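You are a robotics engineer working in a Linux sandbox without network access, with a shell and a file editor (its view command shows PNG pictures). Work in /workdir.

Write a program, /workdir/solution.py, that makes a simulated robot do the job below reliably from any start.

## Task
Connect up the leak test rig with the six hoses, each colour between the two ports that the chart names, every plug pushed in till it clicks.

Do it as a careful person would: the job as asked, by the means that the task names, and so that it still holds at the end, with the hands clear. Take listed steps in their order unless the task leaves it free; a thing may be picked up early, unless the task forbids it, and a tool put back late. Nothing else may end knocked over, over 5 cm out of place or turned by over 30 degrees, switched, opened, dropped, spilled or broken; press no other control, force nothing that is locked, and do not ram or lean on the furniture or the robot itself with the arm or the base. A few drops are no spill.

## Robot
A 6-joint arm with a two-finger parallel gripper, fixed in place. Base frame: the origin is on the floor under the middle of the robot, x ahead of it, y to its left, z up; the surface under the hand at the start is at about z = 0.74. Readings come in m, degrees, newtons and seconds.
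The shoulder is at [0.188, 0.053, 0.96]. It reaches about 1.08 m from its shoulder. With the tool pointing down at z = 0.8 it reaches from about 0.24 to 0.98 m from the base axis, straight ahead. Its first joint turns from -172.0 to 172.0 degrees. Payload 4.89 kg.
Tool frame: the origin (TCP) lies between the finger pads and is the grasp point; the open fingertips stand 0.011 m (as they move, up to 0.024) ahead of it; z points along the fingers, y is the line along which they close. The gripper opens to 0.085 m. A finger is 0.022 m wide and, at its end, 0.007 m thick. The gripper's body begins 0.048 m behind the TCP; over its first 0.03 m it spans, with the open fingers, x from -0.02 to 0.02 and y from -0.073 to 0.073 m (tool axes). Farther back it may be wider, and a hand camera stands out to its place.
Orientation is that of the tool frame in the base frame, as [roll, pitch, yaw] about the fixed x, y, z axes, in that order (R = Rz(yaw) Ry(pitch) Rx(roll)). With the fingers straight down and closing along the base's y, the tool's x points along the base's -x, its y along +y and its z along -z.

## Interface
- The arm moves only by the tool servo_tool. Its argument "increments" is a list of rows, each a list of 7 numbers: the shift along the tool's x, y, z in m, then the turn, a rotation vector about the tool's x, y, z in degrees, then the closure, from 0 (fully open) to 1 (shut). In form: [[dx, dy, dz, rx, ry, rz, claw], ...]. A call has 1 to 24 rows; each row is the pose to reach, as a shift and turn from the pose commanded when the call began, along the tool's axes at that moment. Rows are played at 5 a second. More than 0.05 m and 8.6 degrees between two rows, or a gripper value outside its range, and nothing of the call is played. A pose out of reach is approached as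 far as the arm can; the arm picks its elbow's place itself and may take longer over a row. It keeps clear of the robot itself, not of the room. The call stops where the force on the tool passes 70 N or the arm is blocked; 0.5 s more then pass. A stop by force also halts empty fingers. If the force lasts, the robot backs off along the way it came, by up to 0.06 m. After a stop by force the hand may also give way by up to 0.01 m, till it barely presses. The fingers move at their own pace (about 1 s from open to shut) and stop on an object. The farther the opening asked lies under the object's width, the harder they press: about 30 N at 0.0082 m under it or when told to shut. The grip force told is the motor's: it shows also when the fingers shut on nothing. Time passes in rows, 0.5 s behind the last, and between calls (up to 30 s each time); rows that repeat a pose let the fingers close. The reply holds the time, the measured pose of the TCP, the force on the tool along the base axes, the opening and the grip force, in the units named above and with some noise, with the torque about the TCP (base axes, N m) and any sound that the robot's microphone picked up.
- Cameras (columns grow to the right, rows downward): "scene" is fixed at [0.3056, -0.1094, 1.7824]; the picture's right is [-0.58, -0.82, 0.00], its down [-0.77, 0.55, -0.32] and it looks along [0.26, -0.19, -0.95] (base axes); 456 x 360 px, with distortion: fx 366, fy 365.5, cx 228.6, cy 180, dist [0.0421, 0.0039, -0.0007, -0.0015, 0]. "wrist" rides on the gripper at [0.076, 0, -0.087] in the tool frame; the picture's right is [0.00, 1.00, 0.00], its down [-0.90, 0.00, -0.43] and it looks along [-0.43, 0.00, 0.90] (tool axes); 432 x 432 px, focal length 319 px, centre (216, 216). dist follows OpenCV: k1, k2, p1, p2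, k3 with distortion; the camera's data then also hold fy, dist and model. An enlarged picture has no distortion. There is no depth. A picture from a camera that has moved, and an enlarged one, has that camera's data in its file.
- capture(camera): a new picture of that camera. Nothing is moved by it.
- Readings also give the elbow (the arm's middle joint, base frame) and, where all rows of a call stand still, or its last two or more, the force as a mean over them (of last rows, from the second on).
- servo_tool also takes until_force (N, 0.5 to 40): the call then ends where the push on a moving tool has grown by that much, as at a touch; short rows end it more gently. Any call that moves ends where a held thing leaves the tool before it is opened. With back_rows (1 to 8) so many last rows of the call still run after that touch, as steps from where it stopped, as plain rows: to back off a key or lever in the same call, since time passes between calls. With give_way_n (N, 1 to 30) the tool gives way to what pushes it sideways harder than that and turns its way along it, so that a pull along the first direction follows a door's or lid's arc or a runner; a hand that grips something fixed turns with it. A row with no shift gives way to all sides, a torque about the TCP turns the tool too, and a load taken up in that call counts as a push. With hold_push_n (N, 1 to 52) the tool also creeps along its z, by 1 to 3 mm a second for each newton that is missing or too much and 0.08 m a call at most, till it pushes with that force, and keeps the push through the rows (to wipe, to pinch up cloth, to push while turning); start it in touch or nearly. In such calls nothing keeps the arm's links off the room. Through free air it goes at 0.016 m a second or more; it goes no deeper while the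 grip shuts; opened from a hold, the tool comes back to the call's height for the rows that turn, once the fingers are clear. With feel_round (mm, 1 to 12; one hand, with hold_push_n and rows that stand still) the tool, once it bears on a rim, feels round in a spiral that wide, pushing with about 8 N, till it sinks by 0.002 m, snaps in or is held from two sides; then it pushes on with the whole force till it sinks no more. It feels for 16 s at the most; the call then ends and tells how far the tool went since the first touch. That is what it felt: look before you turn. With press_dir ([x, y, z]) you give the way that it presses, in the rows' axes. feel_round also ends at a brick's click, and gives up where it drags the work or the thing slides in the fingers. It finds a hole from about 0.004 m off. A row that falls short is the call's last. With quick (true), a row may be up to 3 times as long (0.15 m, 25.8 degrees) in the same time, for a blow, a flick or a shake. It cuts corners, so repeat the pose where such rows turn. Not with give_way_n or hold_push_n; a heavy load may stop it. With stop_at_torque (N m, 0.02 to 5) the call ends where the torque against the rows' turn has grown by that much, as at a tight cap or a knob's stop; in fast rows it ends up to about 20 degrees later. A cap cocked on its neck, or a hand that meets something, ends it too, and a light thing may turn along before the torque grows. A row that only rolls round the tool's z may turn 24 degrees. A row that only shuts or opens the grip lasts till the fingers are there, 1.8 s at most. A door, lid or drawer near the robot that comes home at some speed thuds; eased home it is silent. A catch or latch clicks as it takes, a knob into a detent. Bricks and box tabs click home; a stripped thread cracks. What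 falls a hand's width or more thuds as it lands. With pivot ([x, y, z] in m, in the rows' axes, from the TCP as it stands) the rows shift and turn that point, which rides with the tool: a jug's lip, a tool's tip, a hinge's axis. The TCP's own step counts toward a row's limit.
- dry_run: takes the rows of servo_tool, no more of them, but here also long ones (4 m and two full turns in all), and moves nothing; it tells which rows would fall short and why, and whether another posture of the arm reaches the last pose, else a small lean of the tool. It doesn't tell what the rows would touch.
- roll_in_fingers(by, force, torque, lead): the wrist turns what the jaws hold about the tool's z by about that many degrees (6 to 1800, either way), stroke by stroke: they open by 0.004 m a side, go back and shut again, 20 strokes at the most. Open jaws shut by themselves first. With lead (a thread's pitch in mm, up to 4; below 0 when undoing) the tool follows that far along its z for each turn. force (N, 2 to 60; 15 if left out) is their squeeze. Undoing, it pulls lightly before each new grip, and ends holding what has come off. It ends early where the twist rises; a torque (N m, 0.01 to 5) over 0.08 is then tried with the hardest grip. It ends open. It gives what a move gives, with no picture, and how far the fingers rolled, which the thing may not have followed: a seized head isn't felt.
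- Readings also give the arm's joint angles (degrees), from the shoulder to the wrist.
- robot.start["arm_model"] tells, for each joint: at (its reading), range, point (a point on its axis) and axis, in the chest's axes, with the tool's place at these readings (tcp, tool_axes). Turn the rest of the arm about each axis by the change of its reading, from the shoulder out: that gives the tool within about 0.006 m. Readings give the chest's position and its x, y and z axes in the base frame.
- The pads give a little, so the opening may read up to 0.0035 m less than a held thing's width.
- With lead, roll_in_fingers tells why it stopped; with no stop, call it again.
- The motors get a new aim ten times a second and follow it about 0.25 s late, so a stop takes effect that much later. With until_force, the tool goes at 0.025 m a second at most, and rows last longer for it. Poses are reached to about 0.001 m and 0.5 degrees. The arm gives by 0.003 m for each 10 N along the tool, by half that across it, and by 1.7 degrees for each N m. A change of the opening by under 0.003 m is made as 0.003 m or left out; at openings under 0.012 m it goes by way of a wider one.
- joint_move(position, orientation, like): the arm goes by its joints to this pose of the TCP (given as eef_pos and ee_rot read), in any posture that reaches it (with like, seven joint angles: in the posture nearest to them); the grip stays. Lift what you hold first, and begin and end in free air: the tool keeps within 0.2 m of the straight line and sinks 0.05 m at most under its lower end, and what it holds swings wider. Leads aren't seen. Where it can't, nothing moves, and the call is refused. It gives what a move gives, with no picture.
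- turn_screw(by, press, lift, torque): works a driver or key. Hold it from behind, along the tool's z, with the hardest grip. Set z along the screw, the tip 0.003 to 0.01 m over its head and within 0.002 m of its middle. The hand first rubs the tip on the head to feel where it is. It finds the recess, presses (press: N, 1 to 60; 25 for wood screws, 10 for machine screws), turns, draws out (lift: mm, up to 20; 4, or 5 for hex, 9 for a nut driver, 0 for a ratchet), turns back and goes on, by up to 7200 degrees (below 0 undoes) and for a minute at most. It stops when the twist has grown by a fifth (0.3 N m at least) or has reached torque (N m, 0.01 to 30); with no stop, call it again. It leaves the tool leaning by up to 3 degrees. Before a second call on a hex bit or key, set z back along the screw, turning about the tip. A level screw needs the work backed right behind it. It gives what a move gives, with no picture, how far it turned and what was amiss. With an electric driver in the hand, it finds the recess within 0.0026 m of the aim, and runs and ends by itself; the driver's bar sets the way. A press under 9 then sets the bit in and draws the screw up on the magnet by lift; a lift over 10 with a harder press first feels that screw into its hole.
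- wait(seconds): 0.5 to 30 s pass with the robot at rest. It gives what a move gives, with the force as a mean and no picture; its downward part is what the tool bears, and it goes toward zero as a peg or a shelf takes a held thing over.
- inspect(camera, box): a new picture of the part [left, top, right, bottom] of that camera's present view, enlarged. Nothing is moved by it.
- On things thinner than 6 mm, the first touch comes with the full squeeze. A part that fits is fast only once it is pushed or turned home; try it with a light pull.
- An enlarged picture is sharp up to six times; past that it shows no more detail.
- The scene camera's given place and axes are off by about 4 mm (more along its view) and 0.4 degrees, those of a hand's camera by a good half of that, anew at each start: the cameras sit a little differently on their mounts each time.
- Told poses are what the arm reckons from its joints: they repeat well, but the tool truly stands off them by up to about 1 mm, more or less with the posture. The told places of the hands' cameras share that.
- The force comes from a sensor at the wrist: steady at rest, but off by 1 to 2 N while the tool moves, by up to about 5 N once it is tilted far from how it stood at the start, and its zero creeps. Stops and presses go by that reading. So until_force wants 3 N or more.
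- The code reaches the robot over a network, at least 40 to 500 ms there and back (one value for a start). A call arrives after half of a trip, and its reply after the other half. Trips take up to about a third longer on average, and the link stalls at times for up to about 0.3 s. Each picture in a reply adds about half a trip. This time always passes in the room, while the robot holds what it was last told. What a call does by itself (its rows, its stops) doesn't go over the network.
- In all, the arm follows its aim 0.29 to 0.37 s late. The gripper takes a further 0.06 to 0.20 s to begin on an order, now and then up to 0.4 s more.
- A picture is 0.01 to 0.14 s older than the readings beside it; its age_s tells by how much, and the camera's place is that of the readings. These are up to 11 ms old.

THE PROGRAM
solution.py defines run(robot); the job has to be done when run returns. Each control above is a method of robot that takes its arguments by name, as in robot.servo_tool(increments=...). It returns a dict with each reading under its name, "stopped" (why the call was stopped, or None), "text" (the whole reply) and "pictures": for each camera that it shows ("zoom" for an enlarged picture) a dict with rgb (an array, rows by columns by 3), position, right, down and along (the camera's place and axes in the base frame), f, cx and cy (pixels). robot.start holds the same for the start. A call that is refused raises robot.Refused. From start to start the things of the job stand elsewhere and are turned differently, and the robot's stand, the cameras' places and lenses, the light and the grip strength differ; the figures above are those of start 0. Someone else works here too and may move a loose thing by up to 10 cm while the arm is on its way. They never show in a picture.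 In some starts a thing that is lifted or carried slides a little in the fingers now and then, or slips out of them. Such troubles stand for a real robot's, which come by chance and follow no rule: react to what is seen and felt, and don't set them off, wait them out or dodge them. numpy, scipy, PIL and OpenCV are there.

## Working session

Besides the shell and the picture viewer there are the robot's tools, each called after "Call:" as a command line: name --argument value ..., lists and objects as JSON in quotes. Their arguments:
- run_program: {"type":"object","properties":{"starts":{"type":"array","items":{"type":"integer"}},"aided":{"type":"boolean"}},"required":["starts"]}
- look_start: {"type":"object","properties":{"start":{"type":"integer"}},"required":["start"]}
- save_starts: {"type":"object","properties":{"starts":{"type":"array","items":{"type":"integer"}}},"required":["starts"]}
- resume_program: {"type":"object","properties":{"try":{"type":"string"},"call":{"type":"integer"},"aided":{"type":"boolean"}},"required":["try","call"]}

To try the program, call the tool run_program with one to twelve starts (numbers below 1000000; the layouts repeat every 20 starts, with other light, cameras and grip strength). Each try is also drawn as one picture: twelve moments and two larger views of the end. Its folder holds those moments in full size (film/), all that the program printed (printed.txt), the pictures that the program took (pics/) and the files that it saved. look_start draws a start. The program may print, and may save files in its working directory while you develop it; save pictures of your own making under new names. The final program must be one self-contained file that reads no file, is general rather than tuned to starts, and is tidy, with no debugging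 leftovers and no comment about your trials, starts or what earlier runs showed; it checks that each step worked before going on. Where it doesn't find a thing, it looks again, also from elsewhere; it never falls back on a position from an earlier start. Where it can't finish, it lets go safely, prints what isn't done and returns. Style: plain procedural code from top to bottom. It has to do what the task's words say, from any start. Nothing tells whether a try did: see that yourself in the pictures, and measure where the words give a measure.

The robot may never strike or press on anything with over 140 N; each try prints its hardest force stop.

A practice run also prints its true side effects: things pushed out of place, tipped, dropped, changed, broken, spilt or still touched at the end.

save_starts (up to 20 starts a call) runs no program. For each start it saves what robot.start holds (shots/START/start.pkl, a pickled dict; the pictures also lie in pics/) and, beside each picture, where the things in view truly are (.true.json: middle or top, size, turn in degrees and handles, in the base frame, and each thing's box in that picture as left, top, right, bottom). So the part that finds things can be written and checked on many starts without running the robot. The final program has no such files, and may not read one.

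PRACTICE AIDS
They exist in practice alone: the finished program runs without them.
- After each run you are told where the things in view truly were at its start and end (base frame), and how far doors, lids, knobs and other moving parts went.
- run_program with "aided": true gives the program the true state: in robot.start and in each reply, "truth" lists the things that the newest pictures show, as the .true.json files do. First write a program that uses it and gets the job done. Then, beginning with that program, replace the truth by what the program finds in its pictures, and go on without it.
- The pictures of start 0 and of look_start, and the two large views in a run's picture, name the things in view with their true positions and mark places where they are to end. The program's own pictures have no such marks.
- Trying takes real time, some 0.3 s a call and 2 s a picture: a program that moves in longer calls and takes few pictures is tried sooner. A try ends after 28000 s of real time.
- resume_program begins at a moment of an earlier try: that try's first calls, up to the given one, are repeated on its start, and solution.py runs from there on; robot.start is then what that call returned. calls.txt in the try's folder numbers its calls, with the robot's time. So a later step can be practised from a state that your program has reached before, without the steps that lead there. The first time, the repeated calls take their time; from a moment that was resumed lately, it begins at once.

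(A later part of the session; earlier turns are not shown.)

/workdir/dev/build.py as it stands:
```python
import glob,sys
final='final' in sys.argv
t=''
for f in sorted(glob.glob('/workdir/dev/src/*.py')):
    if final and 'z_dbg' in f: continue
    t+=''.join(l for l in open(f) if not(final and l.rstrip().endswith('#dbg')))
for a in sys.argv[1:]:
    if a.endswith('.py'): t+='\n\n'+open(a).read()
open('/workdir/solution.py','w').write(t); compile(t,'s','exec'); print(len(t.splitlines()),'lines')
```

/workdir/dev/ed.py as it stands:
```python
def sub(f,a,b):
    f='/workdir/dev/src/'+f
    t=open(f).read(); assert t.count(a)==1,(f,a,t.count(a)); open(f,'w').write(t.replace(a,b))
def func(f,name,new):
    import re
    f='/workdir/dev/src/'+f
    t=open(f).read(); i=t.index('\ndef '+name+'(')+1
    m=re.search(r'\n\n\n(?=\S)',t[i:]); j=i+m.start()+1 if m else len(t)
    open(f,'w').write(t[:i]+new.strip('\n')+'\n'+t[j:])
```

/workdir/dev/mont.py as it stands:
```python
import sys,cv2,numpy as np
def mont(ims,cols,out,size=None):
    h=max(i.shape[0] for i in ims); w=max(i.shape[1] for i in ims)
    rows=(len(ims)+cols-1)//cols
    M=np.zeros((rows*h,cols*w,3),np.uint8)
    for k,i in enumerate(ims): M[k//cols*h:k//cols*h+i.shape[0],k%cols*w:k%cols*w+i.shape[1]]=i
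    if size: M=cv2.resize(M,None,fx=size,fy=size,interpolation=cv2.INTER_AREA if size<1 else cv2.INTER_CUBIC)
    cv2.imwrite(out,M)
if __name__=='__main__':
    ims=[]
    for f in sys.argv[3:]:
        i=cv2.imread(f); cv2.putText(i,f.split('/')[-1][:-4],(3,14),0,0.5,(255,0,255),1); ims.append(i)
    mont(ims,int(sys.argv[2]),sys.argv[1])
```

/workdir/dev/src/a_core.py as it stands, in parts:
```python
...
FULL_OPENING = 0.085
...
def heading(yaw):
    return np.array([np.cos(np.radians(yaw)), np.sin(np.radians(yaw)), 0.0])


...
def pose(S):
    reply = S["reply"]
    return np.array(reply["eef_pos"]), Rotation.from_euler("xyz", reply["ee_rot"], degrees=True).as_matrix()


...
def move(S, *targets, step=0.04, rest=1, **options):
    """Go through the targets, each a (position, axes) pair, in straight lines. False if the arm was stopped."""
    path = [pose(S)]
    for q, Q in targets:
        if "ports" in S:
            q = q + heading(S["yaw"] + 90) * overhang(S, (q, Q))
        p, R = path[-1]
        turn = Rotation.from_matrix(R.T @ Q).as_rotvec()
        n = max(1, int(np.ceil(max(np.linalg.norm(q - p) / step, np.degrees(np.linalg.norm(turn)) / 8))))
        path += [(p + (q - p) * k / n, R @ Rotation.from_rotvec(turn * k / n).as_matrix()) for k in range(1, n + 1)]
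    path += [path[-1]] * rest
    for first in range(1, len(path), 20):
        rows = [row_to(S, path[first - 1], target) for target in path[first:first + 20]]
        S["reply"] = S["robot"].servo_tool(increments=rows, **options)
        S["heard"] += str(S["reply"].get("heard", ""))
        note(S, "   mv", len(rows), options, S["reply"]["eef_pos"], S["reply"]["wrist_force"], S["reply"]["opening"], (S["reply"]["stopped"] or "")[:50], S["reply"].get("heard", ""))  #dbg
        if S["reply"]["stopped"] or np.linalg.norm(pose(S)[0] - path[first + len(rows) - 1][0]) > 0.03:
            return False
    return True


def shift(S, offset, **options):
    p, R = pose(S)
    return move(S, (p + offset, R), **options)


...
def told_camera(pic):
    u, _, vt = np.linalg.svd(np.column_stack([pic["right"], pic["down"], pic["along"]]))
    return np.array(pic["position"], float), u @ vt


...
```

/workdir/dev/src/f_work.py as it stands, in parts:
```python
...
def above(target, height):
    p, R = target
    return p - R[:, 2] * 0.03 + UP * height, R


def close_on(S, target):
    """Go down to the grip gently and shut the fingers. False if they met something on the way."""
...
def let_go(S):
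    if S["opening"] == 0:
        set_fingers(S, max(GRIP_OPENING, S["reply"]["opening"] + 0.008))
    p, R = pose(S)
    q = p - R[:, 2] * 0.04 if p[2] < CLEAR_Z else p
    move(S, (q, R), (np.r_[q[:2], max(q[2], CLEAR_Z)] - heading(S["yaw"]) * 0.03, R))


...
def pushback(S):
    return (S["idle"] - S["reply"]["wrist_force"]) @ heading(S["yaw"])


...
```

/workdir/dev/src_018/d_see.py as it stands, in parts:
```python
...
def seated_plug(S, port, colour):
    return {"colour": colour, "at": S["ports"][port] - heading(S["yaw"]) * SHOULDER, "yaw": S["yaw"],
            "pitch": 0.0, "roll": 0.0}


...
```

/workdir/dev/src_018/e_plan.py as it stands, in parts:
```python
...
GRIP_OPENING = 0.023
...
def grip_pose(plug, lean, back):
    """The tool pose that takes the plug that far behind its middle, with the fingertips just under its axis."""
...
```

```bash
cd /workdir/dev; python3 build.py final; awk 'length>120{print FNR": "length}' /workdir/solution.py; grep -nE "dbg|note\(|keep\(|open\(|pickle|truth" /workdir/solution.py; cut -d' ' -f4- /workdir/runs/017_start36/calls.txt | cut -c1-60 | sed 's/[0-9]\+/N/g' | sort | uniq -c | sort -rn | head; ls /workdir/runs/017_start36/pics | tail -5; ls /workdir/runs/017_start36/pics | wc -l; ls /workdir/runs/017_start36/film; df -h /workdir | tail -1; sed -n '/^def connect_all/,$p' /workdir/solution.py
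```

```text
1267 lines
    675 servo_tool
    124 inspect
    119 capture
     35 dry_run
994_zoom.png
996_zoom.json
996_zoom.png
998_zoom.json
998_zoom.png
490
00_0s.png
01_48s.png
02_85s.png
03_181s.png
04_286s.png
05_450s.png
06_631s.png
07_920s.png
08_1076s.png
09_1323s.png
10_1552s.png
11_1863s.png
/dev/vda        252G  4.3G   77G   6% /
def connect_all(S):
    """Gives what is left undone, in words, or None."""
    if not (measure_rig(S) or measure_rig(S)):
        return "no hose is connected, as the rig's ports were not found"
    S["chart"] = read_chart(S)
    if not S["chart"]:
        return "no hose is connected, as the chart could not be read"
    S["side"] = 1 if rig_place(S, np.zeros(3))[0] < S["length"] / 2 else -1
    for _ in range(4):
        while work_order(S) and len(S["jobs"]) < MOST_JOBS:
            do_job(S)
        if check_seats(S):
            return f"hoses not fully connected: {', '.join(work_order(S))}" if work_order(S) else None
    return f"not every plug is seen to be fully home; hoses with a loose end: {', '.join(work_order(S)) or 'none'}"


def run(robot):
    camera = robot.start["pictures"]["wrist"]
    S = {"robot": robot, "reply": robot.start, "opening": FULL_OPENING, "mount": np.zeros(6), "heard": "",
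         "seated": {}, "jobs": [], "misses": [], "drags": [], "landings": []}
    (p, R), (position, axes) = pose(S), told_camera(camera)
    S["camera"] = dict(camera, at=R.T @ (position - p), axes=R.T @ axes)
    try:
        undone = connect_all(S)
    except robot.Refused as refusal:
        undone = f"a move was refused ({refusal}) with {len(S['seated'])} of {PORT_COUNT} plugs connected"
    if "ports" in S:
        put_down(S)
        move(S, (rig_point(S, S["length"] / 2, 0.2, TABLE_Z + HANG_HEIGHT), tool_axes(S["yaw"])))
    print(f"Not done: {undone}." if undone else "All six hoses are connected as the chart says.")
```

```bash
cd /workdir/dev; cat /workdir/runs/01[5-8]*/log.txt /workdir/runs/020*/log.txt | grep -o "stopped.*" | sed 's/[0-9]\+/N/g' | cut -c1-52 | sort | uniq -c; cat /workdir/runs/01[678]*/log.txt | grep "feel_round" | cut -c1-260 | head -3
```

```text
     28 stopped in row N: it sank and bears again, or is h 
      1 stopped in row N: the arm was blocked (forearm on  
     13 stopped in row N: the force on the tool changed b 
     17 stopped in row N: the force on the tool changed by 
      1 stopped in row N: the held thing left the tool; t th
     11 stopped in row N: the held thing left the tool; th 
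      8 stopped in row N: the held thing left the tool; th t
 866.4    mv 2 {'hold_push_n': 12, 'feel_round': 4, 'press_dir': [-0.9650164140078101, -0.0013235746568990123, 0.26218613396904505]} [0.6902, -0.0716, 0.8054] [-1.6, 0.2, -0.6] 0.014 stopped in row 2: it sank and bears again, or is h 
1846.5    mv 2 {'hold_push_n': 12, 'feel_round': 4, 'press_dir': [-0.968147559652527, -0.0004083661936382309, 0.2503799831773867]} [0.6911, -0.3808, 0.8044] [-1.6, -0.7, -0.8] 0.014 stopped in row 2: it sank and bears again, or is h 
 670.6    mv 2 {'hold_push_n': 12, 'feel_round': 4, 'press_dir': [-0.9663690188460314, 0.003822593243759563, 0.2571309145074768]} [0.8427, -0.0715, 0.8024] [-2.4, 0.2, 0.1] 0.014 stopped in row 2: it sank and bears again, or is h 
```

```bash
cd /workdir/dev; python3 - <<'E'
from ed import *
sub('a_core.py','''        if S["reply"]["stopped"] or np.linalg.norm(pose(S)[0] - path[first + len(rows) - 1][0]) > 0.03:
''','''        stop = S["reply"]["stopped"] or ""
        if "left the tool" in stop or "blocked" in stop:
            print("The arm was blocked." if "blocked" in stop else "A hose slipped out of the fingers.")
        if stop or np.linalg.norm(pose(S)[0] - path[first + len(rows) - 1][0]) > 0.03:
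''')
E
python3 build.py final; cp /workdir/solution.py /workdir/dev/final_a.py
```

```text
1270 lines
```

Call:
run_program --starts '[102,104,107,108,115,113,101,103,109,110]' --aided false

```text
start 102: the program ran to its end; ended at 1467 s after 872 calls; force stops 0; side effects: none; picture: runs/021_start102/film.png
truly, at the start (base frame, m): red hose middle [0.558, 0.071, 0.744]; red hose plug middle [0.669, 0.079, 0.747], turned -103.0 degrees; red hose plug middle [0.654, 0.017, 0.747], turned -103.0 degrees; yellow hose middle [0.519, -0.193, 0.744]; yellow hose plug middle [0.622, -0.22, 0.747], turned -120.0 degrees; yellow hose plug middle [0.608, -0.251, 0.747], turned -106.0 degrees; blue hose middle [0.563, 0.227, 0.744]; blue hose plug middle [0.667, 0.191, 0.747], turned -126.0 degrees; blue hose plug middle [0.63, 0.139, 0.747], turned -126.0 degrees; green hose middle [0.571, -0.102, 0.744]; green hose plug middle [0.677, -0.074, 0.747], turned -91.0 degrees; green hose plug middle [0.674, -0.124, 0.747], turned -85.0 degrees; orange hose middle [0.662, -0.485, 0.744]; orange hose plug middle [0.769, -0.493, 0.747], turned -111.0 degrees; orange hose plug middle [0.757, -0.536, 0.747], turned -103.0 degrees; black hose middle [0.579, -0.274, 0.746]
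truly, at the end (base frame, m): red hose middle [0.608, 0.043, 0.764]; red hose plug middle [0.707, 0.119, 0.78], turned -89.0 degrees; red hose plug middle [0.707, -0.034, 0.78], turned -91.0 degrees; yellow hose middle [0.606, -0.004, 0.765]; yellow hose plug middle [0.707, 0.061, 0.78], turned -89.0 degrees; yellow hose plug middle [0.707, -0.073, 0.78], turned -90.0 degrees; blue hose middle [0.616, -0.082, 0.769]; blue hose plug middle [0.707, 0.023, 0.78], turned -88.0 degrees; blue hose plug middle [0.707, -0.188, 0.78], turned -91.0 degrees; green hose middle [0.604, -0.178, 0.768]; green hose plug middle [0.707, -0.131, 0.78], turned -90.0 degrees; green hose plug middle [0.708, -0.227, 0.78], turned -90.0 degrees; orange hose middle [0.605, -0.321, 0.767]; orange hose plug middle [0.708, -0.265, 0.78], turned -90.0 degrees; orange hose plug middle [0.707, -0.38, 0.78], turned -91.0 degrees; black hose middle [0.604, -0.368, 0.771]
All six hoses are connected as the chart says.

start 104: the program ran to its end; ended at 1648 s after 893 calls; force stops 0; side effects: none; picture: runs/021_start104/film.png
truly, at the start (base frame, m): red hose middle [0.508, 0.451, 0.744]; red hose plug middle [0.534, 0.559, 0.747], turned -30.0 degrees; red hose plug middle [0.589, 0.527, 0.747], turned -30.0 degrees; yellow hose middle [0.687, 0.251, 0.744]; yellow hose plug middle [0.74, 0.348, 0.747], turned -46.0 degrees; yellow hose plug middle [0.785, 0.302, 0.747], turned -46.0 degrees; blue hose middle [0.48, 0.613, 0.744]; blue hose plug middle [0.526, 0.713, 0.747], turned -41.0 degrees; blue hose plug middle [0.574, 0.671, 0.747], turned -41.0 degrees; green hose middle [0.624, 0.332, 0.744]; green hose plug middle [0.68, 0.427, 0.747], turned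 -48.0 degrees; green hose plug middle [0.723, 0.38, 0.747], turned -48.0 degrees; orange hose middle [0.733, 0.042, 0.745]; orange hose plug middle [0.758, 0.149, 0.748], turned -30.0 degrees; orange hose plug middle [0.814, 0.117, 0.747], turned -30.0 degrees; black hose middle [0.771, 0.171, 0.744]
truly, at the end (base frame, m): red hose middle [0.541, 0.46, 0.765]; red hose plug middle [0.558, 0.584, 0.78], turned -44.0 degrees; red hose plug middle [0.666, 0.476, 0.78], turned -46.0 degrees; yellow hose middle [0.573, 0.425, 0.766]; yellow hose plug middle [0.599, 0.543, 0.78], turned -45.0 degrees; yellow hose plug middle [0.693, 0.449, 0.78], turned -46.0 degrees; blue hose middle [0.634, 0.378, 0.769]; blue hose plug middle [0.626, 0.516, 0.78], turned -44.0 degrees; blue hose plug middle [0.775, 0.367, 0.78], turned -47.0 degrees; green hose middle [0.693, 0.301, 0.767]; green hose plug middle [0.734, 0.408, 0.78], turned -45.0 degrees; green hose plug middle [0.801, 0.339, 0.78], turned -46.0 degrees; orange hose middle [0.797, 0.201, 0.762]; orange hose plug middle [0.829, 0.312, 0.78], turned -44.0 degrees; orange hose plug middle [0.911, 0.231, 0.78], turned -44.0 degrees; black hose middle [0.83, 0.166, 0.766]
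All six hoses are connected as the chart says.

start 107: the program ran to its end; ended at 1602 s after 902 calls; force stops 0; side effects: none; picture: runs/021_start107/film.png
truly, at the start (base frame, m): red hose middle [0.723, 0.031, 0.744]; red hose plug middle [0.832, 0.045, 0.747], turned -99.0 degrees; red hose plug middle [0.822, -0.018, 0.747], turned -99.0 degrees; yellow hose middle [0.704, -0.231, 0.744]; yellow hose plug middle [0.794, -0.168, 0.747], turned -72.0 degrees; yellow hose plug middle [0.814, -0.229, 0.747], turned -72.0 degrees; blue hose middle [0.634, 0.15, 0.744]; blue hose plug middle [0.735, 0.194, 0.747], turned -83.0 degrees; blue hose plug middle [0.743, 0.13, 0.747], turned -83.0 degrees; green hose middle [0.658, -0.098, 0.744]; green hose plug middle [0.753, -0.044, 0.747], turned -77.0 degrees; green hose plug middle [0.767, -0.106, 0.747], turned -77.0 degrees; orange hose middle [0.762, -0.553, 0.744]; orange hose plug middle [0.834, -0.47, 0.747], turned -58.0 degrees; orange hose plug middle [0.868, -0.524, 0.747], turned -58.0 degrees; black hose middle [0.629, -0.356, 0.744]
truly, at the end (base frame, m): red hose middle [0.757, 0.042, 0.765]; red hose plug middle [0.857, 0.119, 0.78], turned -89.0 degrees; red hose plug middle [0.857, -0.035, 0.78], turned -91.0 degrees; yellow hose middle [0.755, -0.004, 0.766]; yellow hose plug middle [0.857, 0.061, 0.78], turned -89.0 degrees; yellow hose plug middle [0.857, -0.072, 0.78], turned -92.0 degrees; blue hose middle [0.765, -0.082, 0.77]; blue hose plug middle [0.857, 0.022, 0.78], turned -88.0 degrees; blue hose plug middle [0.857, -0.188, 0.78], turned -92.0 degrees; green hose middle [0.753, -0.177, 0.768]; green hose plug middle [0.857, -0.131, 0.78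], turned -90.0 degrees; green hose plug middle [0.857, -0.227, 0.78], turned -91.0 degrees; orange hose middle [0.754, -0.322, 0.766]; orange hose plug middle [0.857, -0.265, 0.78], turned -90.0 degrees; orange hose plug middle [0.857, -0.381, 0.78], turned -91.0 degrees; black hose middle [0.753, -0.37, 0.768]
All six hoses are connected as the chart says.

start 108: the program ran to its end; ended at 1705 s after 939 calls; force stops 0; side effects: none; picture: runs/021_start108/film.png
truly, at the start (base frame, m): red hose middle [0.592, 0.126, 0.746]; red hose plug middle [0.683, 0.183, 0.747], turned -74.0 degrees; red hose plug middle [0.699, 0.143, 0.747], turned -66.0 degrees; yellow hose middle [0.618, -0.064, 0.744]; yellow hose plug middle [0.722, -0.029, 0.747], turned -88.0 degrees; yellow hose plug middle [0.724, -0.093, 0.747], turned -88.0 degrees; blue hose middle [0.511, 0.21, 0.744]; blue hose plug middle [0.609, 0.255, 0.747], turned -82.0 degrees; blue hose plug middle [0.618, 0.21, 0.747], turned -73.0 degrees; green hose middle [0.608, 0.081, 0.746]; green hose plug middle [0.708, 0.044, 0.748], turned -126.0 degrees; green hose plug middle [0.687, 0.01, 0.747], turned -116.0 degrees; orange hose middle [0.508, -0.206, 0.745]; orange hose plug middle [0.615, -0.175, 0.747], turned -90.0 degrees; orange hose plug middle [0.613, -0.241, 0.748], turned -91.0 degrees; black hose middle [0.623, -0.221, 0.744]
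truly, at the end (base frame, m): red hose middle [0.659, 0.191, 0.765]; red hose plug middle [0.757, 0.115, 0.78], turned 89.0 degrees; red hose plug middle [0.757, 0.269, 0.78], turned 91.0 degrees; yellow hose middle [0.656, 0.146, 0.766]; yellow hose plug middle [0.757, 0.211, 0.78], turned -90.0 degrees; yellow hose plug middle [0.757, 0.078, 0.78], turned -91.0 degrees; blue hose middle [0.665, 0.069, 0.773]; blue hose plug middle [0.757, 0.173, 0.78], turned -88.0 degrees; blue hose plug middle [0.757, -0.038, 0.78], turned -92.0 degrees; green hose middle [0.653, -0.028, 0.774]; green hose plug middle [0.757, -0.076, 0.78], turned 89.0 degrees; green hose plug middle [0.757, 0.019, 0.78], turned 90.0 degrees; orange hose middle [0.655, -0.171, 0.763]; orange hose plug middle [0.758, -0.115, 0.78], turned -90.0 degrees; orange hose plug middle [0.758, -0.231, 0.78], turned -90.0 degrees; black hose middle [0.654, -0.219, 0.766]
A hose slipped out of the fingers.
All six hoses are connected as the chart says.

start 115: the program ran to its end; ended at 2106 s after 1036 calls; force stops 0; side effects: none; picture: runs/021_start115/film.png
truly, at the start (base frame, m): red hose middle [0.564, -0.059, 0.744]; red hose plug middle [0.671, -0.069, 0.747], turned -112.0 degrees; red hose plug middle [0.658, -0.114, 0.747], turned -104.0 degrees; yellow hose middle [0.583, -0.371, 0.747]; yellow hose plug middle [0.667, -0.299, 0.747], turned -66.0 degrees; yellow hose plug middle [0.692, -0.359, 0.748], turned -67.0 degrees; blue hose middle [0.49, 0.116, 0.746]; blue hose plug middle [0.591, 0.098, 0.749], turned 90.0 degrees; blue hose plug middle [0.576, 0.069, 0.747], turned 50.0 degrees; green hose middle [0.495, -0.203, 0.744]; green hose plug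 middle [0.601, -0.175, 0.747], turned -92.0 degrees; green hose plug middle [0.599, -0.238, 0.747], turned -92.0 degrees; orange hose middle [0.557, -0.557, 0.744]; orange hose plug middle [0.667, -0.547, 0.747], turned -102.0 degrees; orange hose plug middle [0.653, -0.61, 0.747], turned -102.0 degrees; black hose middle [0.539, -0.39, 0.746]
truly, at the end (base frame, m): red hose middle [0.607, -0.057, 0.765]; red hose plug middle [0.707, 0.019, 0.78], turned -89.0 degrees; red hose plug middle [0.707, -0.134, 0.78], turned -91.0 degrees; yellow hose middle [0.606, -0.104, 0.765]; yellow hose plug middle [0.707, -0.039, 0.78], turned -89.0 degrees; yellow hose plug middle [0.707, -0.172, 0.78], turned -91.0 degrees; blue hose middle [0.615, -0.188, 0.779]; blue hose plug middle [0.707, -0.288, 0.78], turned 88.0 degrees; blue hose plug middle [0.706, -0.078, 0.78], turned 92.0 degrees; green hose middle [0.604, -0.279, 0.767]; green hose plug middle [0.707, -0.231, 0.78], turned -90.0 degrees; green hose plug middle [0.707, -0.326, 0.78], turned -91.0 degrees; orange hose middle [0.605, -0.421, 0.765]; orange hose plug middle [0.708, -0.365, 0.78], turned -90.0 degrees; orange hose plug middle [0.708, -0.481, 0.78], turned -90.0 degrees; black hose middle [0.604, -0.47, 0.767]
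A hose slipped out of the fingers.
All six hoses are connected as the chart says.

start 113: the program ran to its end; ended at 1526 s after 871 calls; force stops 0; side effects: none; picture: runs/021_start113/film.png
truly, at the start (base frame, m): red hose middle [0.14, 0.797, 0.752]; red hose plug middle [0.228, 0.863, 0.747], turned -73.0 degrees; red hose plug middle [0.247, 0.802, 0.747], turned -73.0 degrees; yellow hose middle [0.361, 0.587, 0.744]; yellow hose plug middle [0.387, 0.696, 0.747], turned -28.0 degrees; yellow hose plug middle [0.436, 0.663, 0.747], turned -28.0 degrees; blue hose middle [0.075, 0.709, 0.744]; blue hose plug middle [0.107, 0.814, 0.747], turned -34.0 degrees; blue hose plug middle [0.16, 0.779, 0.747], turned -34.0 degrees; green hose middle [0.223, 0.646, 0.744]; green hose plug middle [0.269, 0.747, 0.747], turned -42.0 degrees; green hose plug middle [0.317, 0.704, 0.747], turned -42.0 degrees; orange hose middle [0.596, 0.411, 0.744]; orange hose plug middle [0.58, 0.52, 0.747], turned -9.0 degrees; orange hose plug middle [0.643, 0.51, 0.747], turned -9.0 degrees; black hose middle [0.443, 0.507, 0.744]
truly, at the end (base frame, m): red hose middle [0.19, 0.809, 0.775]; red hose plug middle [0.204, 0.938, 0.78], turned -44.0 degrees; red hose plug middle [0.313, 0.829, 0.78], turned -45.0 degrees; yellow hose middle [0.221, 0.777, 0.767]; yellow hose plug middle [0.245, 0.897, 0.78], turned -45.0 degrees; yellow hose plug middle [0.34, 0.802, 0.78], turned -45.0 degrees; blue hose middle [0.282, 0.729, 0.769]; blue hose plug middle [0.272, 0.869, 0.78], turned -43.0 degrees; blue hose plug middle [0.421, 0.72, 0.78], turned -46.0 degrees; green hose middle [0.341, 0.654, 0.765]; green hose plug middle [0.381,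 0.761, 0.78], turned -44.0 degrees; green hose plug middle [0.448, 0.693, 0.78], turned -45.0 degrees; orange hose middle [0.444, 0.552, 0.767]; orange hose plug middle [0.476, 0.666, 0.78], turned -44.0 degrees; orange hose plug middle [0.557, 0.584, 0.78], turned -45.0 degrees; black hose middle [0.479, 0.517, 0.764]
All six hoses are connected as the chart says.

start 101: the program ran to its end; ended at 1505 s after 863 calls; force stops 0; side effects: none; picture: runs/021_start101/film.png
truly, at the start (base frame, m): red hose middle [0.291, 0.677, 0.744]; red hose plug middle [0.389, 0.728, 0.747], turned -79.0 degrees; red hose plug middle [0.4, 0.665, 0.747], turned -79.0 degrees; yellow hose middle [0.422, 0.537, 0.744]; yellow hose plug middle [0.505, 0.605, 0.747], turned -70.0 degrees; yellow hose plug middle [0.535, 0.548, 0.747], turned -68.0 degrees; blue hose middle [0.148, 0.707, 0.744]; blue hose plug middle [0.219, 0.791, 0.747], turned -57.0 degrees; blue hose plug middle [0.254, 0.737, 0.747], turned -57.0 degrees; green hose middle [0.334, 0.554, 0.746]; green hose plug middle [0.43, 0.606, 0.747], turned -77.0 degrees; green hose plug middle [0.441, 0.553, 0.748], turned -74.0 degrees; orange hose middle [0.52, 0.277, 0.744]; orange hose plug middle [0.557, 0.381, 0.747], turned -37.0 degrees; orange hose plug middle [0.608, 0.342, 0.747], turned -37.0 degrees; black hose middle [0.571, 0.374, 0.75]
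truly, at the end (base frame, m): red hose middle [0.33, 0.67, 0.769]; red hose plug middle [0.346, 0.796, 0.78], turned -44.0 degrees; red hose plug middle [0.454, 0.687, 0.78], turned -45.0 degrees; yellow hose middle [0.363, 0.635, 0.766]; yellow hose plug middle [0.387, 0.755, 0.78], turned -44.0 degrees; yellow hose plug middle [0.481, 0.661, 0.78], turned -45.0 degrees; blue hose middle [0.424, 0.588, 0.768]; blue hose plug middle [0.414, 0.728, 0.78], turned -43.0 degrees; blue hose plug middle [0.563, 0.579, 0.78], turned -46.0 degrees; green hose middle [0.484, 0.512, 0.765]; green hose plug middle [0.522, 0.619, 0.78], turned -44.0 degrees; green hose plug middle [0.59, 0.552, 0.78], turned -45.0 degrees; orange hose middle [0.586, 0.41, 0.768]; orange hose plug middle [0.617, 0.525, 0.78], turned -44.0 degrees; orange hose plug middle [0.699, 0.443, 0.78], turned -45.0 degrees; black hose middle [0.621, 0.376, 0.766]
All six hoses are connected as the chart says.

start 103: the program ran to its end; ended at 2216 s after 1123 calls; force stops 0; side effects: none; picture: runs/021_start103/film.png
truly, at the start (base frame, m): red hose middle [0.586, -0.345, 0.75]; red hose plug middle [0.68, -0.384, 0.748], turned 80.0 degrees; red hose plug middle [0.668, -0.406, 0.748], turned 41.0 degrees; yellow hose middle [0.423, -0.434, 0.744]; yellow hose plug middle [0.516, -0.493, 0.747], turned -139.0 degrees; yellow hose plug middle [0.468, -0.535, 0.747], turned -139.0 degrees; blue hose middle [0.692, -0.23, 0.744]; blue hose plug middle [0.8, -0.261, 0.747], turned -122.0 degrees; blue hose plug middle [0.762, -0.312, 0.747], turned -121.0 degrees; green hose middle [0.577, -0.366, 0.744]; green hose plug middle [0.656, -0.443, 0.747], turned -152.0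 degrees; green hose plug middle [0.6, -0.474, 0.747], turned -151.0 degrees; orange hose middle [0.235, -0.605, 0.744]; orange hose plug middle [0.336, -0.65, 0.747], turned -131.0 degrees; orange hose plug middle [0.294, -0.698, 0.747], turned -131.0 degrees; black hose middle [0.349, -0.533, 0.744]
truly, at the end (base frame, m): red hose middle [0.671, -0.329, 0.773]; red hose plug middle [0.688, -0.454, 0.78], turned 45.0 degrees; red hose plug middle [0.796, -0.346, 0.78], turned 46.0 degrees; yellow hose middle [0.635, -0.362, 0.766]; yellow hose plug middle [0.755, -0.386, 0.78], turned -135.0 degrees; yellow hose plug middle [0.66, -0.48, 0.78], turned -135.0 degrees; blue hose middle [0.589, -0.423, 0.768]; blue hose plug middle [0.728, -0.414, 0.78], turned -134.0 degrees; blue hose plug middle [0.579, -0.562, 0.78], turned -137.0 degrees; green hose middle [0.511, -0.484, 0.766]; green hose plug middle [0.619, -0.522, 0.78], turned -134.0 degrees; green hose plug middle [0.552, -0.59, 0.78], turned -135.0 degrees; orange hose middle [0.41, -0.586, 0.767]; orange hose plug middle [0.524, -0.617, 0.78], turned -134.0 degrees; orange hose plug middle [0.443, -0.699, 0.78], turned -135.0 degrees; black hose middle [0.376, -0.621, 0.764]
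All six hoses are connected as the chart says.

start 109: the program ran to its end; ended at 2083 s after 1130 calls; force stops 0; side effects: none; picture: runs/021_start109/film.png
truly, at the start (base frame, m): red hose middle [0.644, -0.28, 0.744]; red hose plug middle [0.727, -0.353, 0.747], turned -148.0 degrees; red hose plug middle [0.673, -0.387, 0.747], turned -148.0 degrees; yellow hose middle [0.422, -0.465, 0.744]; yellow hose plug middle [0.519, -0.517, 0.747], turned -135.0 degrees; yellow hose plug middle [0.474, -0.563, 0.747], turned -135.0 degrees; blue hose middle [0.798, -0.193, 0.744]; blue hose plug middle [0.865, -0.28, 0.747], turned -159.0 degrees; blue hose plug middle [0.805, -0.303, 0.747], turned -159.0 degrees; green hose middle [0.495, -0.369, 0.744]; green hose plug middle [0.596, -0.413, 0.747], turned -131.0 degrees; green hose plug middle [0.554, -0.461, 0.747], turned -131.0 degrees; orange hose middle [0.271, -0.64, 0.744]; orange hose plug middle [0.343, -0.715, 0.747], turned -152.0 degrees; orange hose plug middle [0.327, -0.728, 0.747], turned -132.0 degrees; black hose middle [0.391, -0.571, 0.744]
truly, at the end (base frame, m): red hose middle [0.671, -0.33, 0.769]; red hose plug middle [0.796, -0.345, 0.78], turned -135.0 degrees; red hose plug middle [0.688, -0.454, 0.78], turned -136.0 degrees; yellow hose middle [0.635, -0.363, 0.768]; yellow hose plug middle [0.755, -0.387, 0.78], turned -134.0 degrees; yellow hose plug middle [0.661, -0.481, 0.78], turned -136.0 degrees; blue hose middle [0.588, -0.423, 0.769]; blue hose plug middle [0.727, -0.413, 0.78], turned -133.0 degrees; blue hose plug middle [0.579, -0.563, 0.78], turned -137.0 degrees; green hose middle [0.512, -0.483, 0.765]; green hose plug middle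 [0.619, -0.522, 0.78], turned -134.0 degrees; green hose plug middle [0.552, -0.59, 0.78], turned -135.0 degrees; orange hose middle [0.41, -0.586, 0.767]; orange hose plug middle [0.525, -0.617, 0.78], turned -134.0 degrees; orange hose plug middle [0.443, -0.699, 0.78], turned -135.0 degrees; black hose middle [0.376, -0.619, 0.765]
A hose slipped out of the fingers.
All six hoses are connected as the chart says.

start 110: the program ran to its end; ended at 1545 s after 871 calls; force stops 0; side effects: none; picture: runs/021_start110/film.png
truly, at the start (base frame, m): red hose middle [0.631, 0.022, 0.744]; red hose plug middle [0.714, 0.096, 0.747], turned -65.0 degrees; red hose plug middle [0.741, 0.038, 0.747], turned -65.0 degrees; yellow hose middle [0.645, -0.196, 0.744]; yellow hose plug middle [0.74, -0.14, 0.747], turned -76.0 degrees; yellow hose plug middle [0.755, -0.202, 0.747], turned -76.0 degrees; blue hose middle [0.659, 0.198, 0.744]; blue hose plug middle [0.751, 0.258, 0.747], turned -73.0 degrees; blue hose plug middle [0.769, 0.197, 0.747], turned -73.0 degrees; green hose middle [0.63, -0.101, 0.744]; green hose plug middle [0.709, -0.024, 0.747], turned -63.0 degrees; green hose plug middle [0.738, -0.081, 0.747], turned -63.0 degrees; orange hose middle [0.644, -0.467, 0.744]; orange hose plug middle [0.733, -0.401, 0.747], turned -71.0 degrees; orange hose plug middle [0.754, -0.461, 0.747], turned -70.0 degrees; black hose middle [0.585, -0.307, 0.744]
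truly, at the end (base frame, m): red hose middle [0.707, 0.093, 0.764]; red hose plug middle [0.807, 0.169, 0.78], turned -89.0 degrees; red hose plug middle [0.807, 0.016, 0.78], turned -91.0 degrees; yellow hose middle [0.705, 0.046, 0.766]; yellow hose plug middle [0.807, 0.111, 0.78], turned -89.0 degrees; yellow hose plug middle [0.807, -0.022, 0.78], turned -90.0 degrees; blue hose middle [0.715, -0.032, 0.769]; blue hose plug middle [0.807, 0.073, 0.78], turned -88.0 degrees; blue hose plug middle [0.807, -0.138, 0.78], turned -91.0 degrees; green hose middle [0.703, -0.128, 0.768]; green hose plug middle [0.807, -0.081, 0.78], turned -90.0 degrees; green hose plug middle [0.807, -0.177, 0.78], turned -91.0 degrees; orange hose middle [0.705, -0.271, 0.764]; orange hose plug middle [0.808, -0.215, 0.78], turned -89.0 degrees; orange hose plug middle [0.808, -0.33, 0.78], turned -91.0 degrees; black hose middle [0.704, -0.319, 0.766]
All six hoses are connected as the chart says.
```

```bash
cd /workdir/dev; cat > v3.py <<'E'
import sys,glob,cv2,re
from mont import mont
ims=[]
for d in sorted(glob.glob('/workdir/runs/%s_*'%sys.argv[1])):
    F=sorted(glob.glob(d+'/pics/*_zoom.png'),key=lambda f:int(re.search(r'(\d+)_zoom',f)[1]))[-12:]
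    for k,f in enumerate(F):
        i=cv2.resize(cv2.imread(f)[::-1,::-1][:340,70:362],None,fx=0.45,fy=0.45,interpolation=cv2.INTER_AREA)
        if k==0: cv2.putText(i,d[-3:],(2,148),0,0.5,(0,0,255),2)
        ims.append(i)
mont(ims,12,'/workdir/pics/a.png')
E
python3 v3.py 021
```

```text
(no output)
```

View /workdir/pics/a.png

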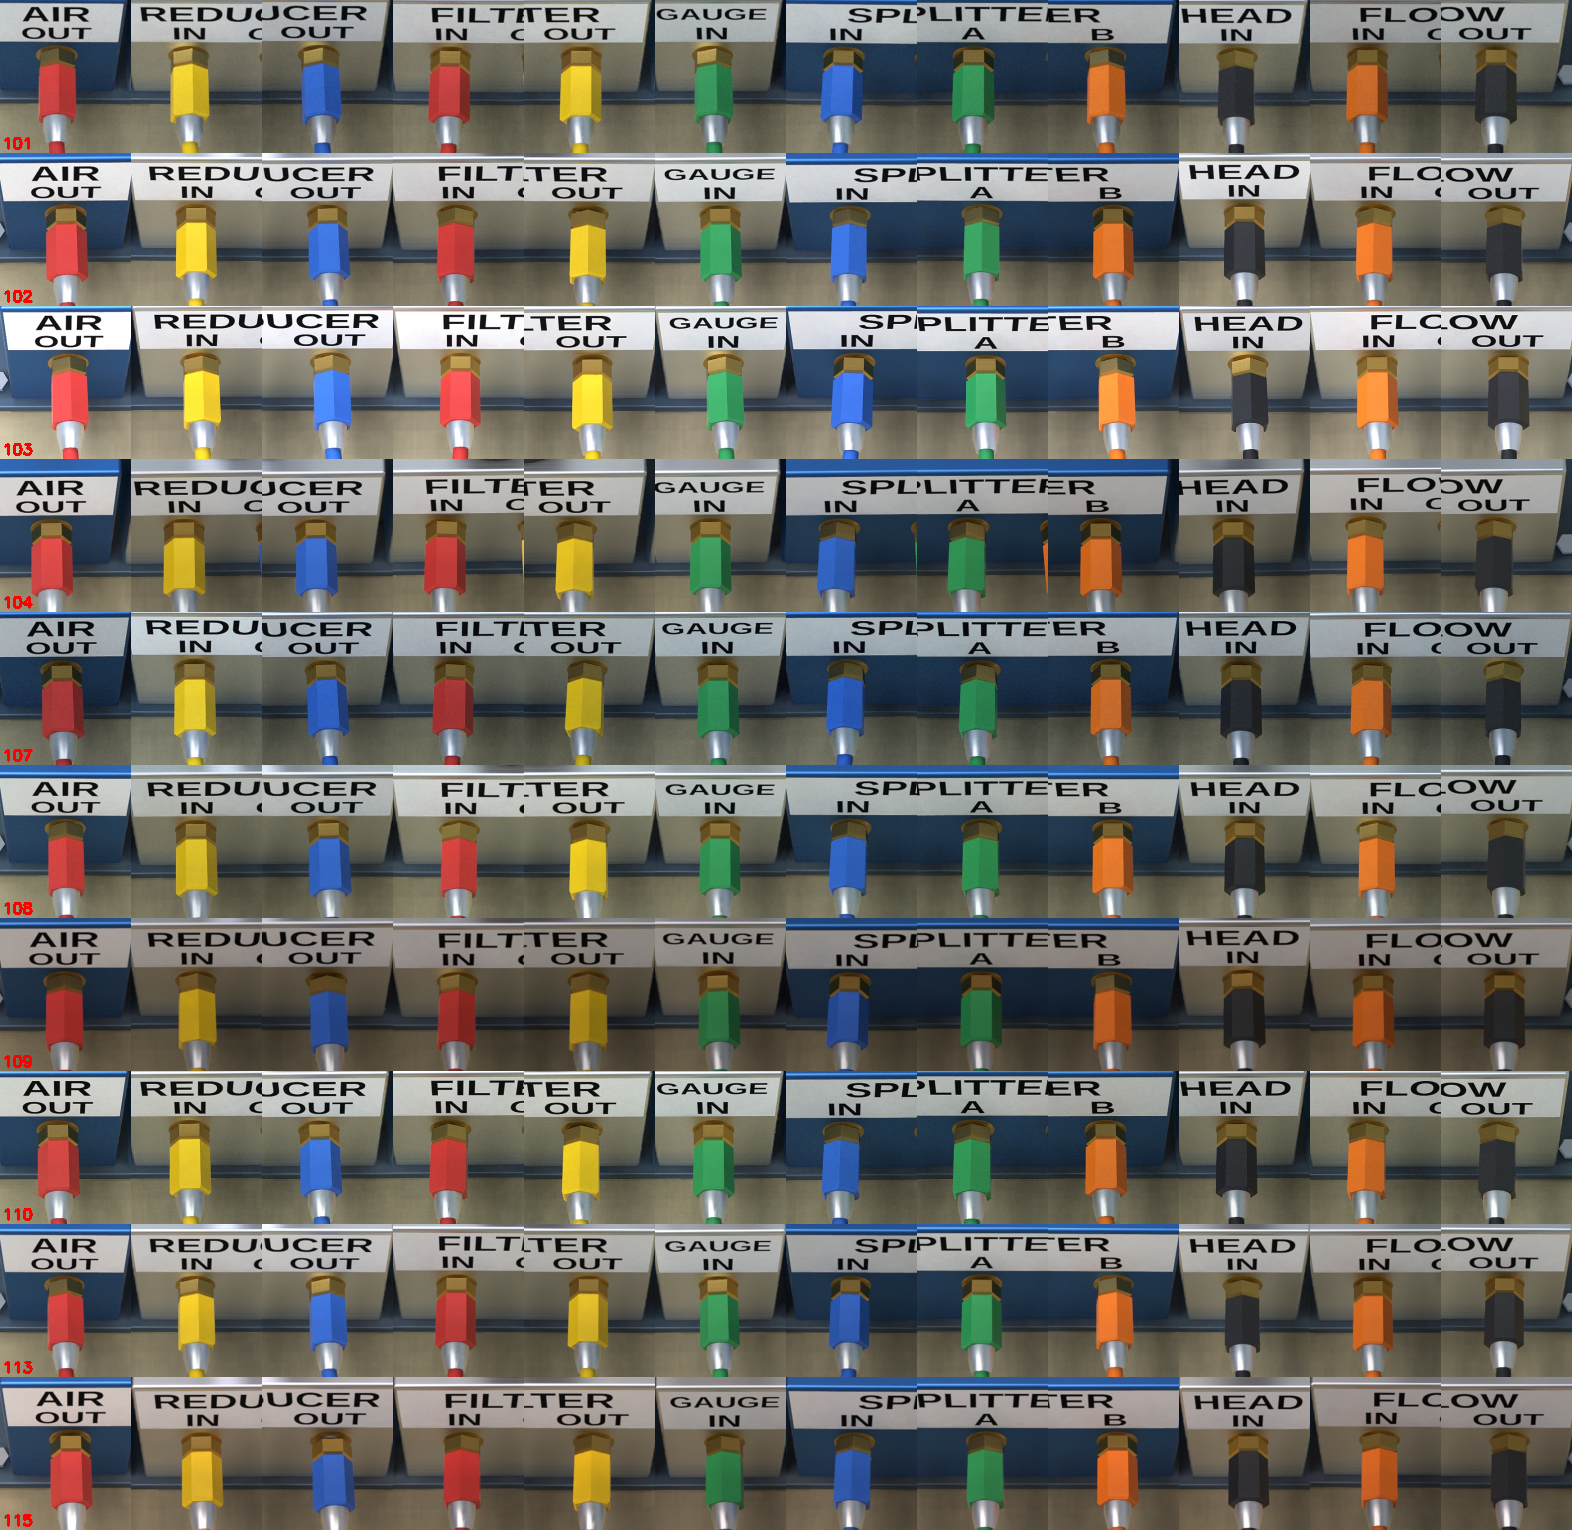

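View /workdir/runs/021_start115/film.png

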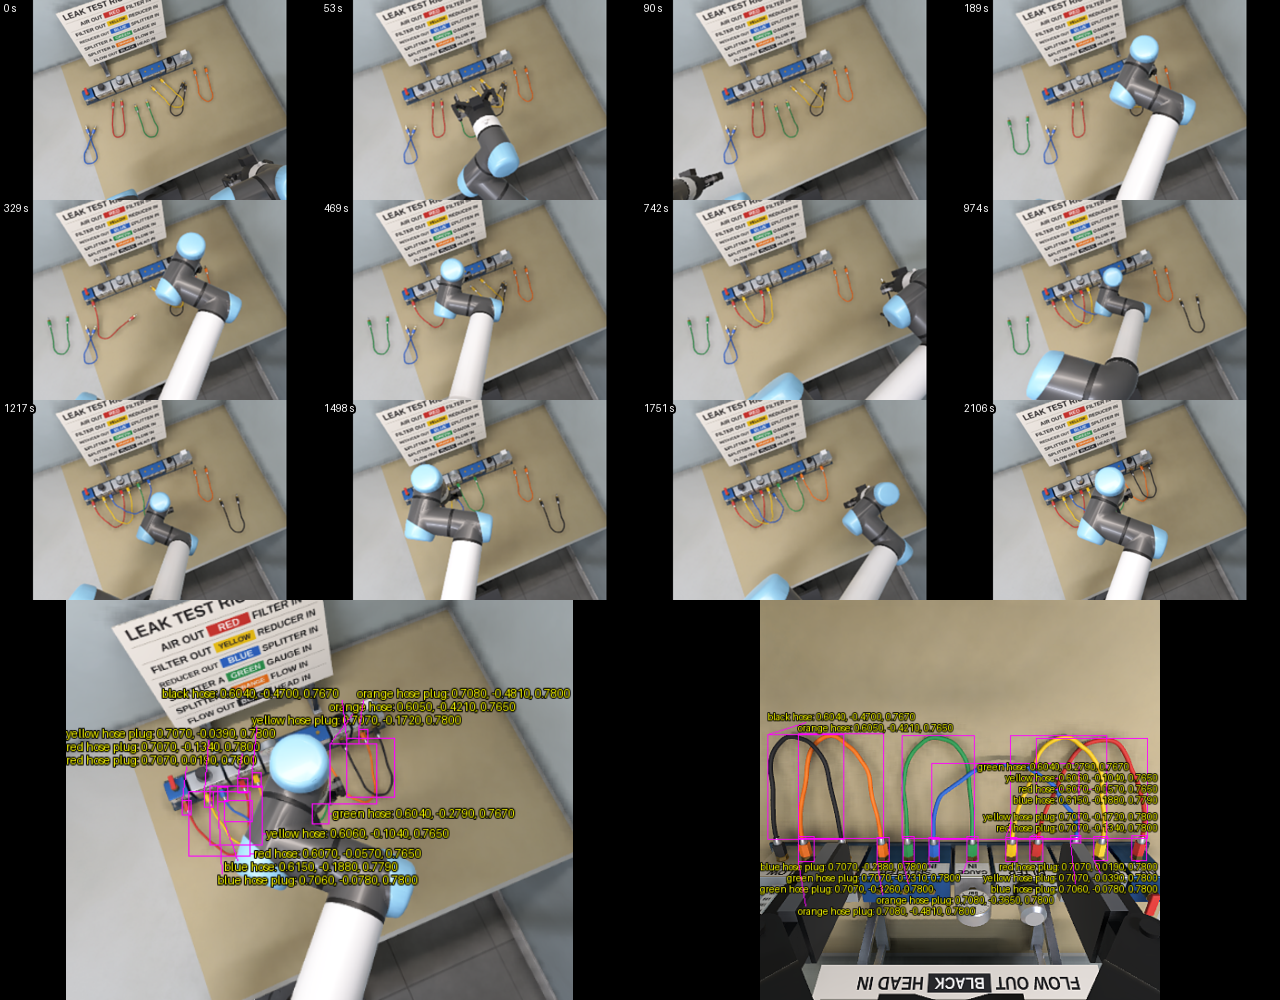

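```bash
cd /workdir/dev; cat > x6.py <<'E'
def run(robot):
    S={"robot":robot,"opening":FULL_OPENING,"mount":np.zeros(6),"heard":"","seated":{},"yaw":0.0,"length":0.538}
    S["ports"]=np.array([[0.7205,0.0195-s,0.7805] for s in (0,.058,.096,.154,.192,.250,.308,.346,.384,.442,.500,.538)])
    S["reply"]=robot.wait(seconds=0.5); camera=robot.capture(camera="wrist")["pictures"]["wrist"]
    (p, R), (position, axes) = pose(S), told_camera(camera)
    S["camera"] = dict(camera, at=R.T @ (position - p), axes=R.T @ axes)
    ahead=heading(0)
    for port in (2,7,9):
        target=grip_pose(seated_plug(S,port,"blue"),15,0.004); S["opening"]=GRIP_OPENING
        move(S,above(target,0.12),above(target,0.03)); move(S,above(target,0.0),rest=3); S["idle"],S["heard"]=np.array(S["reply"]["wrist_force"]),""
        close_on(S,target); p0=pose(S)[0]; out=[]
        for _ in range(22):
            shift(S,-ahead*0.0005,rest=2); out.append("%.1f/%.1f"%(-pushback(S),(p0-pose(S)[0])@ahead*1000))
            if S["heard"]: break
        print(port,*out,S["heard"])
        let_go(S)
E
python3 build.py x6.py
```

```text
1347 lines
```

Call:
resume_program --try "021_start115" --call 1035 --aided true

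```text
start 115: the program ran to its end; ended at 2242 s after 81 calls; force stops 0; side effects: none; picture: runs/022_start115/film.png
truly, at the start (base frame, m): red hose middle [0.564, -0.059, 0.744]; red hose plug middle [0.671, -0.069, 0.747], turned -112.0 degrees; red hose plug middle [0.658, -0.114, 0.747], turned -104.0 degrees; yellow hose middle [0.583, -0.371, 0.747]; yellow hose plug middle [0.667, -0.299, 0.747], turned -66.0 degrees; yellow hose plug middle [0.692, -0.359, 0.748], turned -67.0 degrees; blue hose middle [0.49, 0.116, 0.746]; blue hose plug middle [0.591, 0.098, 0.749], turned 90.0 degrees; blue hose plug middle [0.576, 0.069, 0.747], turned 50.0 degrees; green hose middle [0.495, -0.203, 0.744]; green hose plug middle [0.601, -0.175, 0.747], turned -92.0 degrees; green hose plug middle [0.599, -0.238, 0.747], turned -92.0 degrees; orange hose middle [0.557, -0.557, 0.744]; orange hose plug middle [0.667, -0.547, 0.747], turned -102.0 degrees; orange hose plug middle [0.653, -0.61, 0.747], turned -102.0 degrees; black hose middle [0.539, -0.39, 0.746]
truly, at the end (base frame, m): red hose middle [0.608, -0.057, 0.762]; red hose plug middle [0.707, 0.019, 0.78], turned -89.0 degrees; red hose plug middle [0.707, -0.134, 0.78], turned -91.0 degrees; yellow hose middle [0.606, -0.104, 0.765]; yellow hose plug middle [0.707, -0.039, 0.78], turned -89.0 degrees; yellow hose plug middle [0.707, -0.172, 0.78], turned -91.0 degrees; blue hose middle [0.608, -0.202, 0.775]; blue hose plug middle [0.707, -0.288, 0.78], turned 88.0 degrees; blue hose plug middle [0.684, -0.071, 0.75], turned 125.0 degrees; green hose middle [0.596, -0.258, 0.757]; green hose plug middle [0.707, -0.231, 0.78], turned -90.0 degrees; green hose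 plug middle [0.688, -0.264, 0.748], turned -69.0 degrees; orange hose middle [0.606, -0.422, 0.763]; orange hose plug middle [0.708, -0.365, 0.78], turned -90.0 degrees; orange hose plug middle [0.708, -0.481, 0.78], turned -90.0 degrees; black hose middle [0.597, -0.485, 0.756]
2 -1.0/0.0 2.7/0.0 2.7/0.0 5.9/0.1 7.1/0.1 7.3/0.1 9.2/0.6 8.8/1.1 8.8/1.4 8.9/1.9 1.8/4.9 2.9/5.1 2.7/5.1 3.2/5.3 3.0/6.6 2.9/6.6 -0.8/8.7 pop
7 -0.2/0.0 -0.4/0.0 3.3/0.1 3.3/0.1 5.9/0.2 6.1/0.2 8.7/0.5 8.6/0.6 8.8/1.5 8.9/1.9 8.9/2.4 9.0/2.9 9.1/3.8 9.1/3.8 2.2/6.8 2.2/6.8 2.7/7.6 3.1/7.6 -1.7/10.5 pop
9 0.4/0.0 0.5/0.0 3.9/0.0 4.4/0.1 7.6/0.1 7.9/0.1 9.3/0.5 9.2/0.5 9.3/1.0 9.5/1.8 9.5/2.3 9.3/3.0 9.2/3.5 9.2/4.1 2.6/6.6 3.6/7.1 3.4/7.1 3.5/7.6 -1.7/10.3 pop
```

```bash
cp /workdir/dev/final_a.py /workdir/solution.py; wc -l /workdir/solution.py
```

```text
1270 /workdir/solution.py
```

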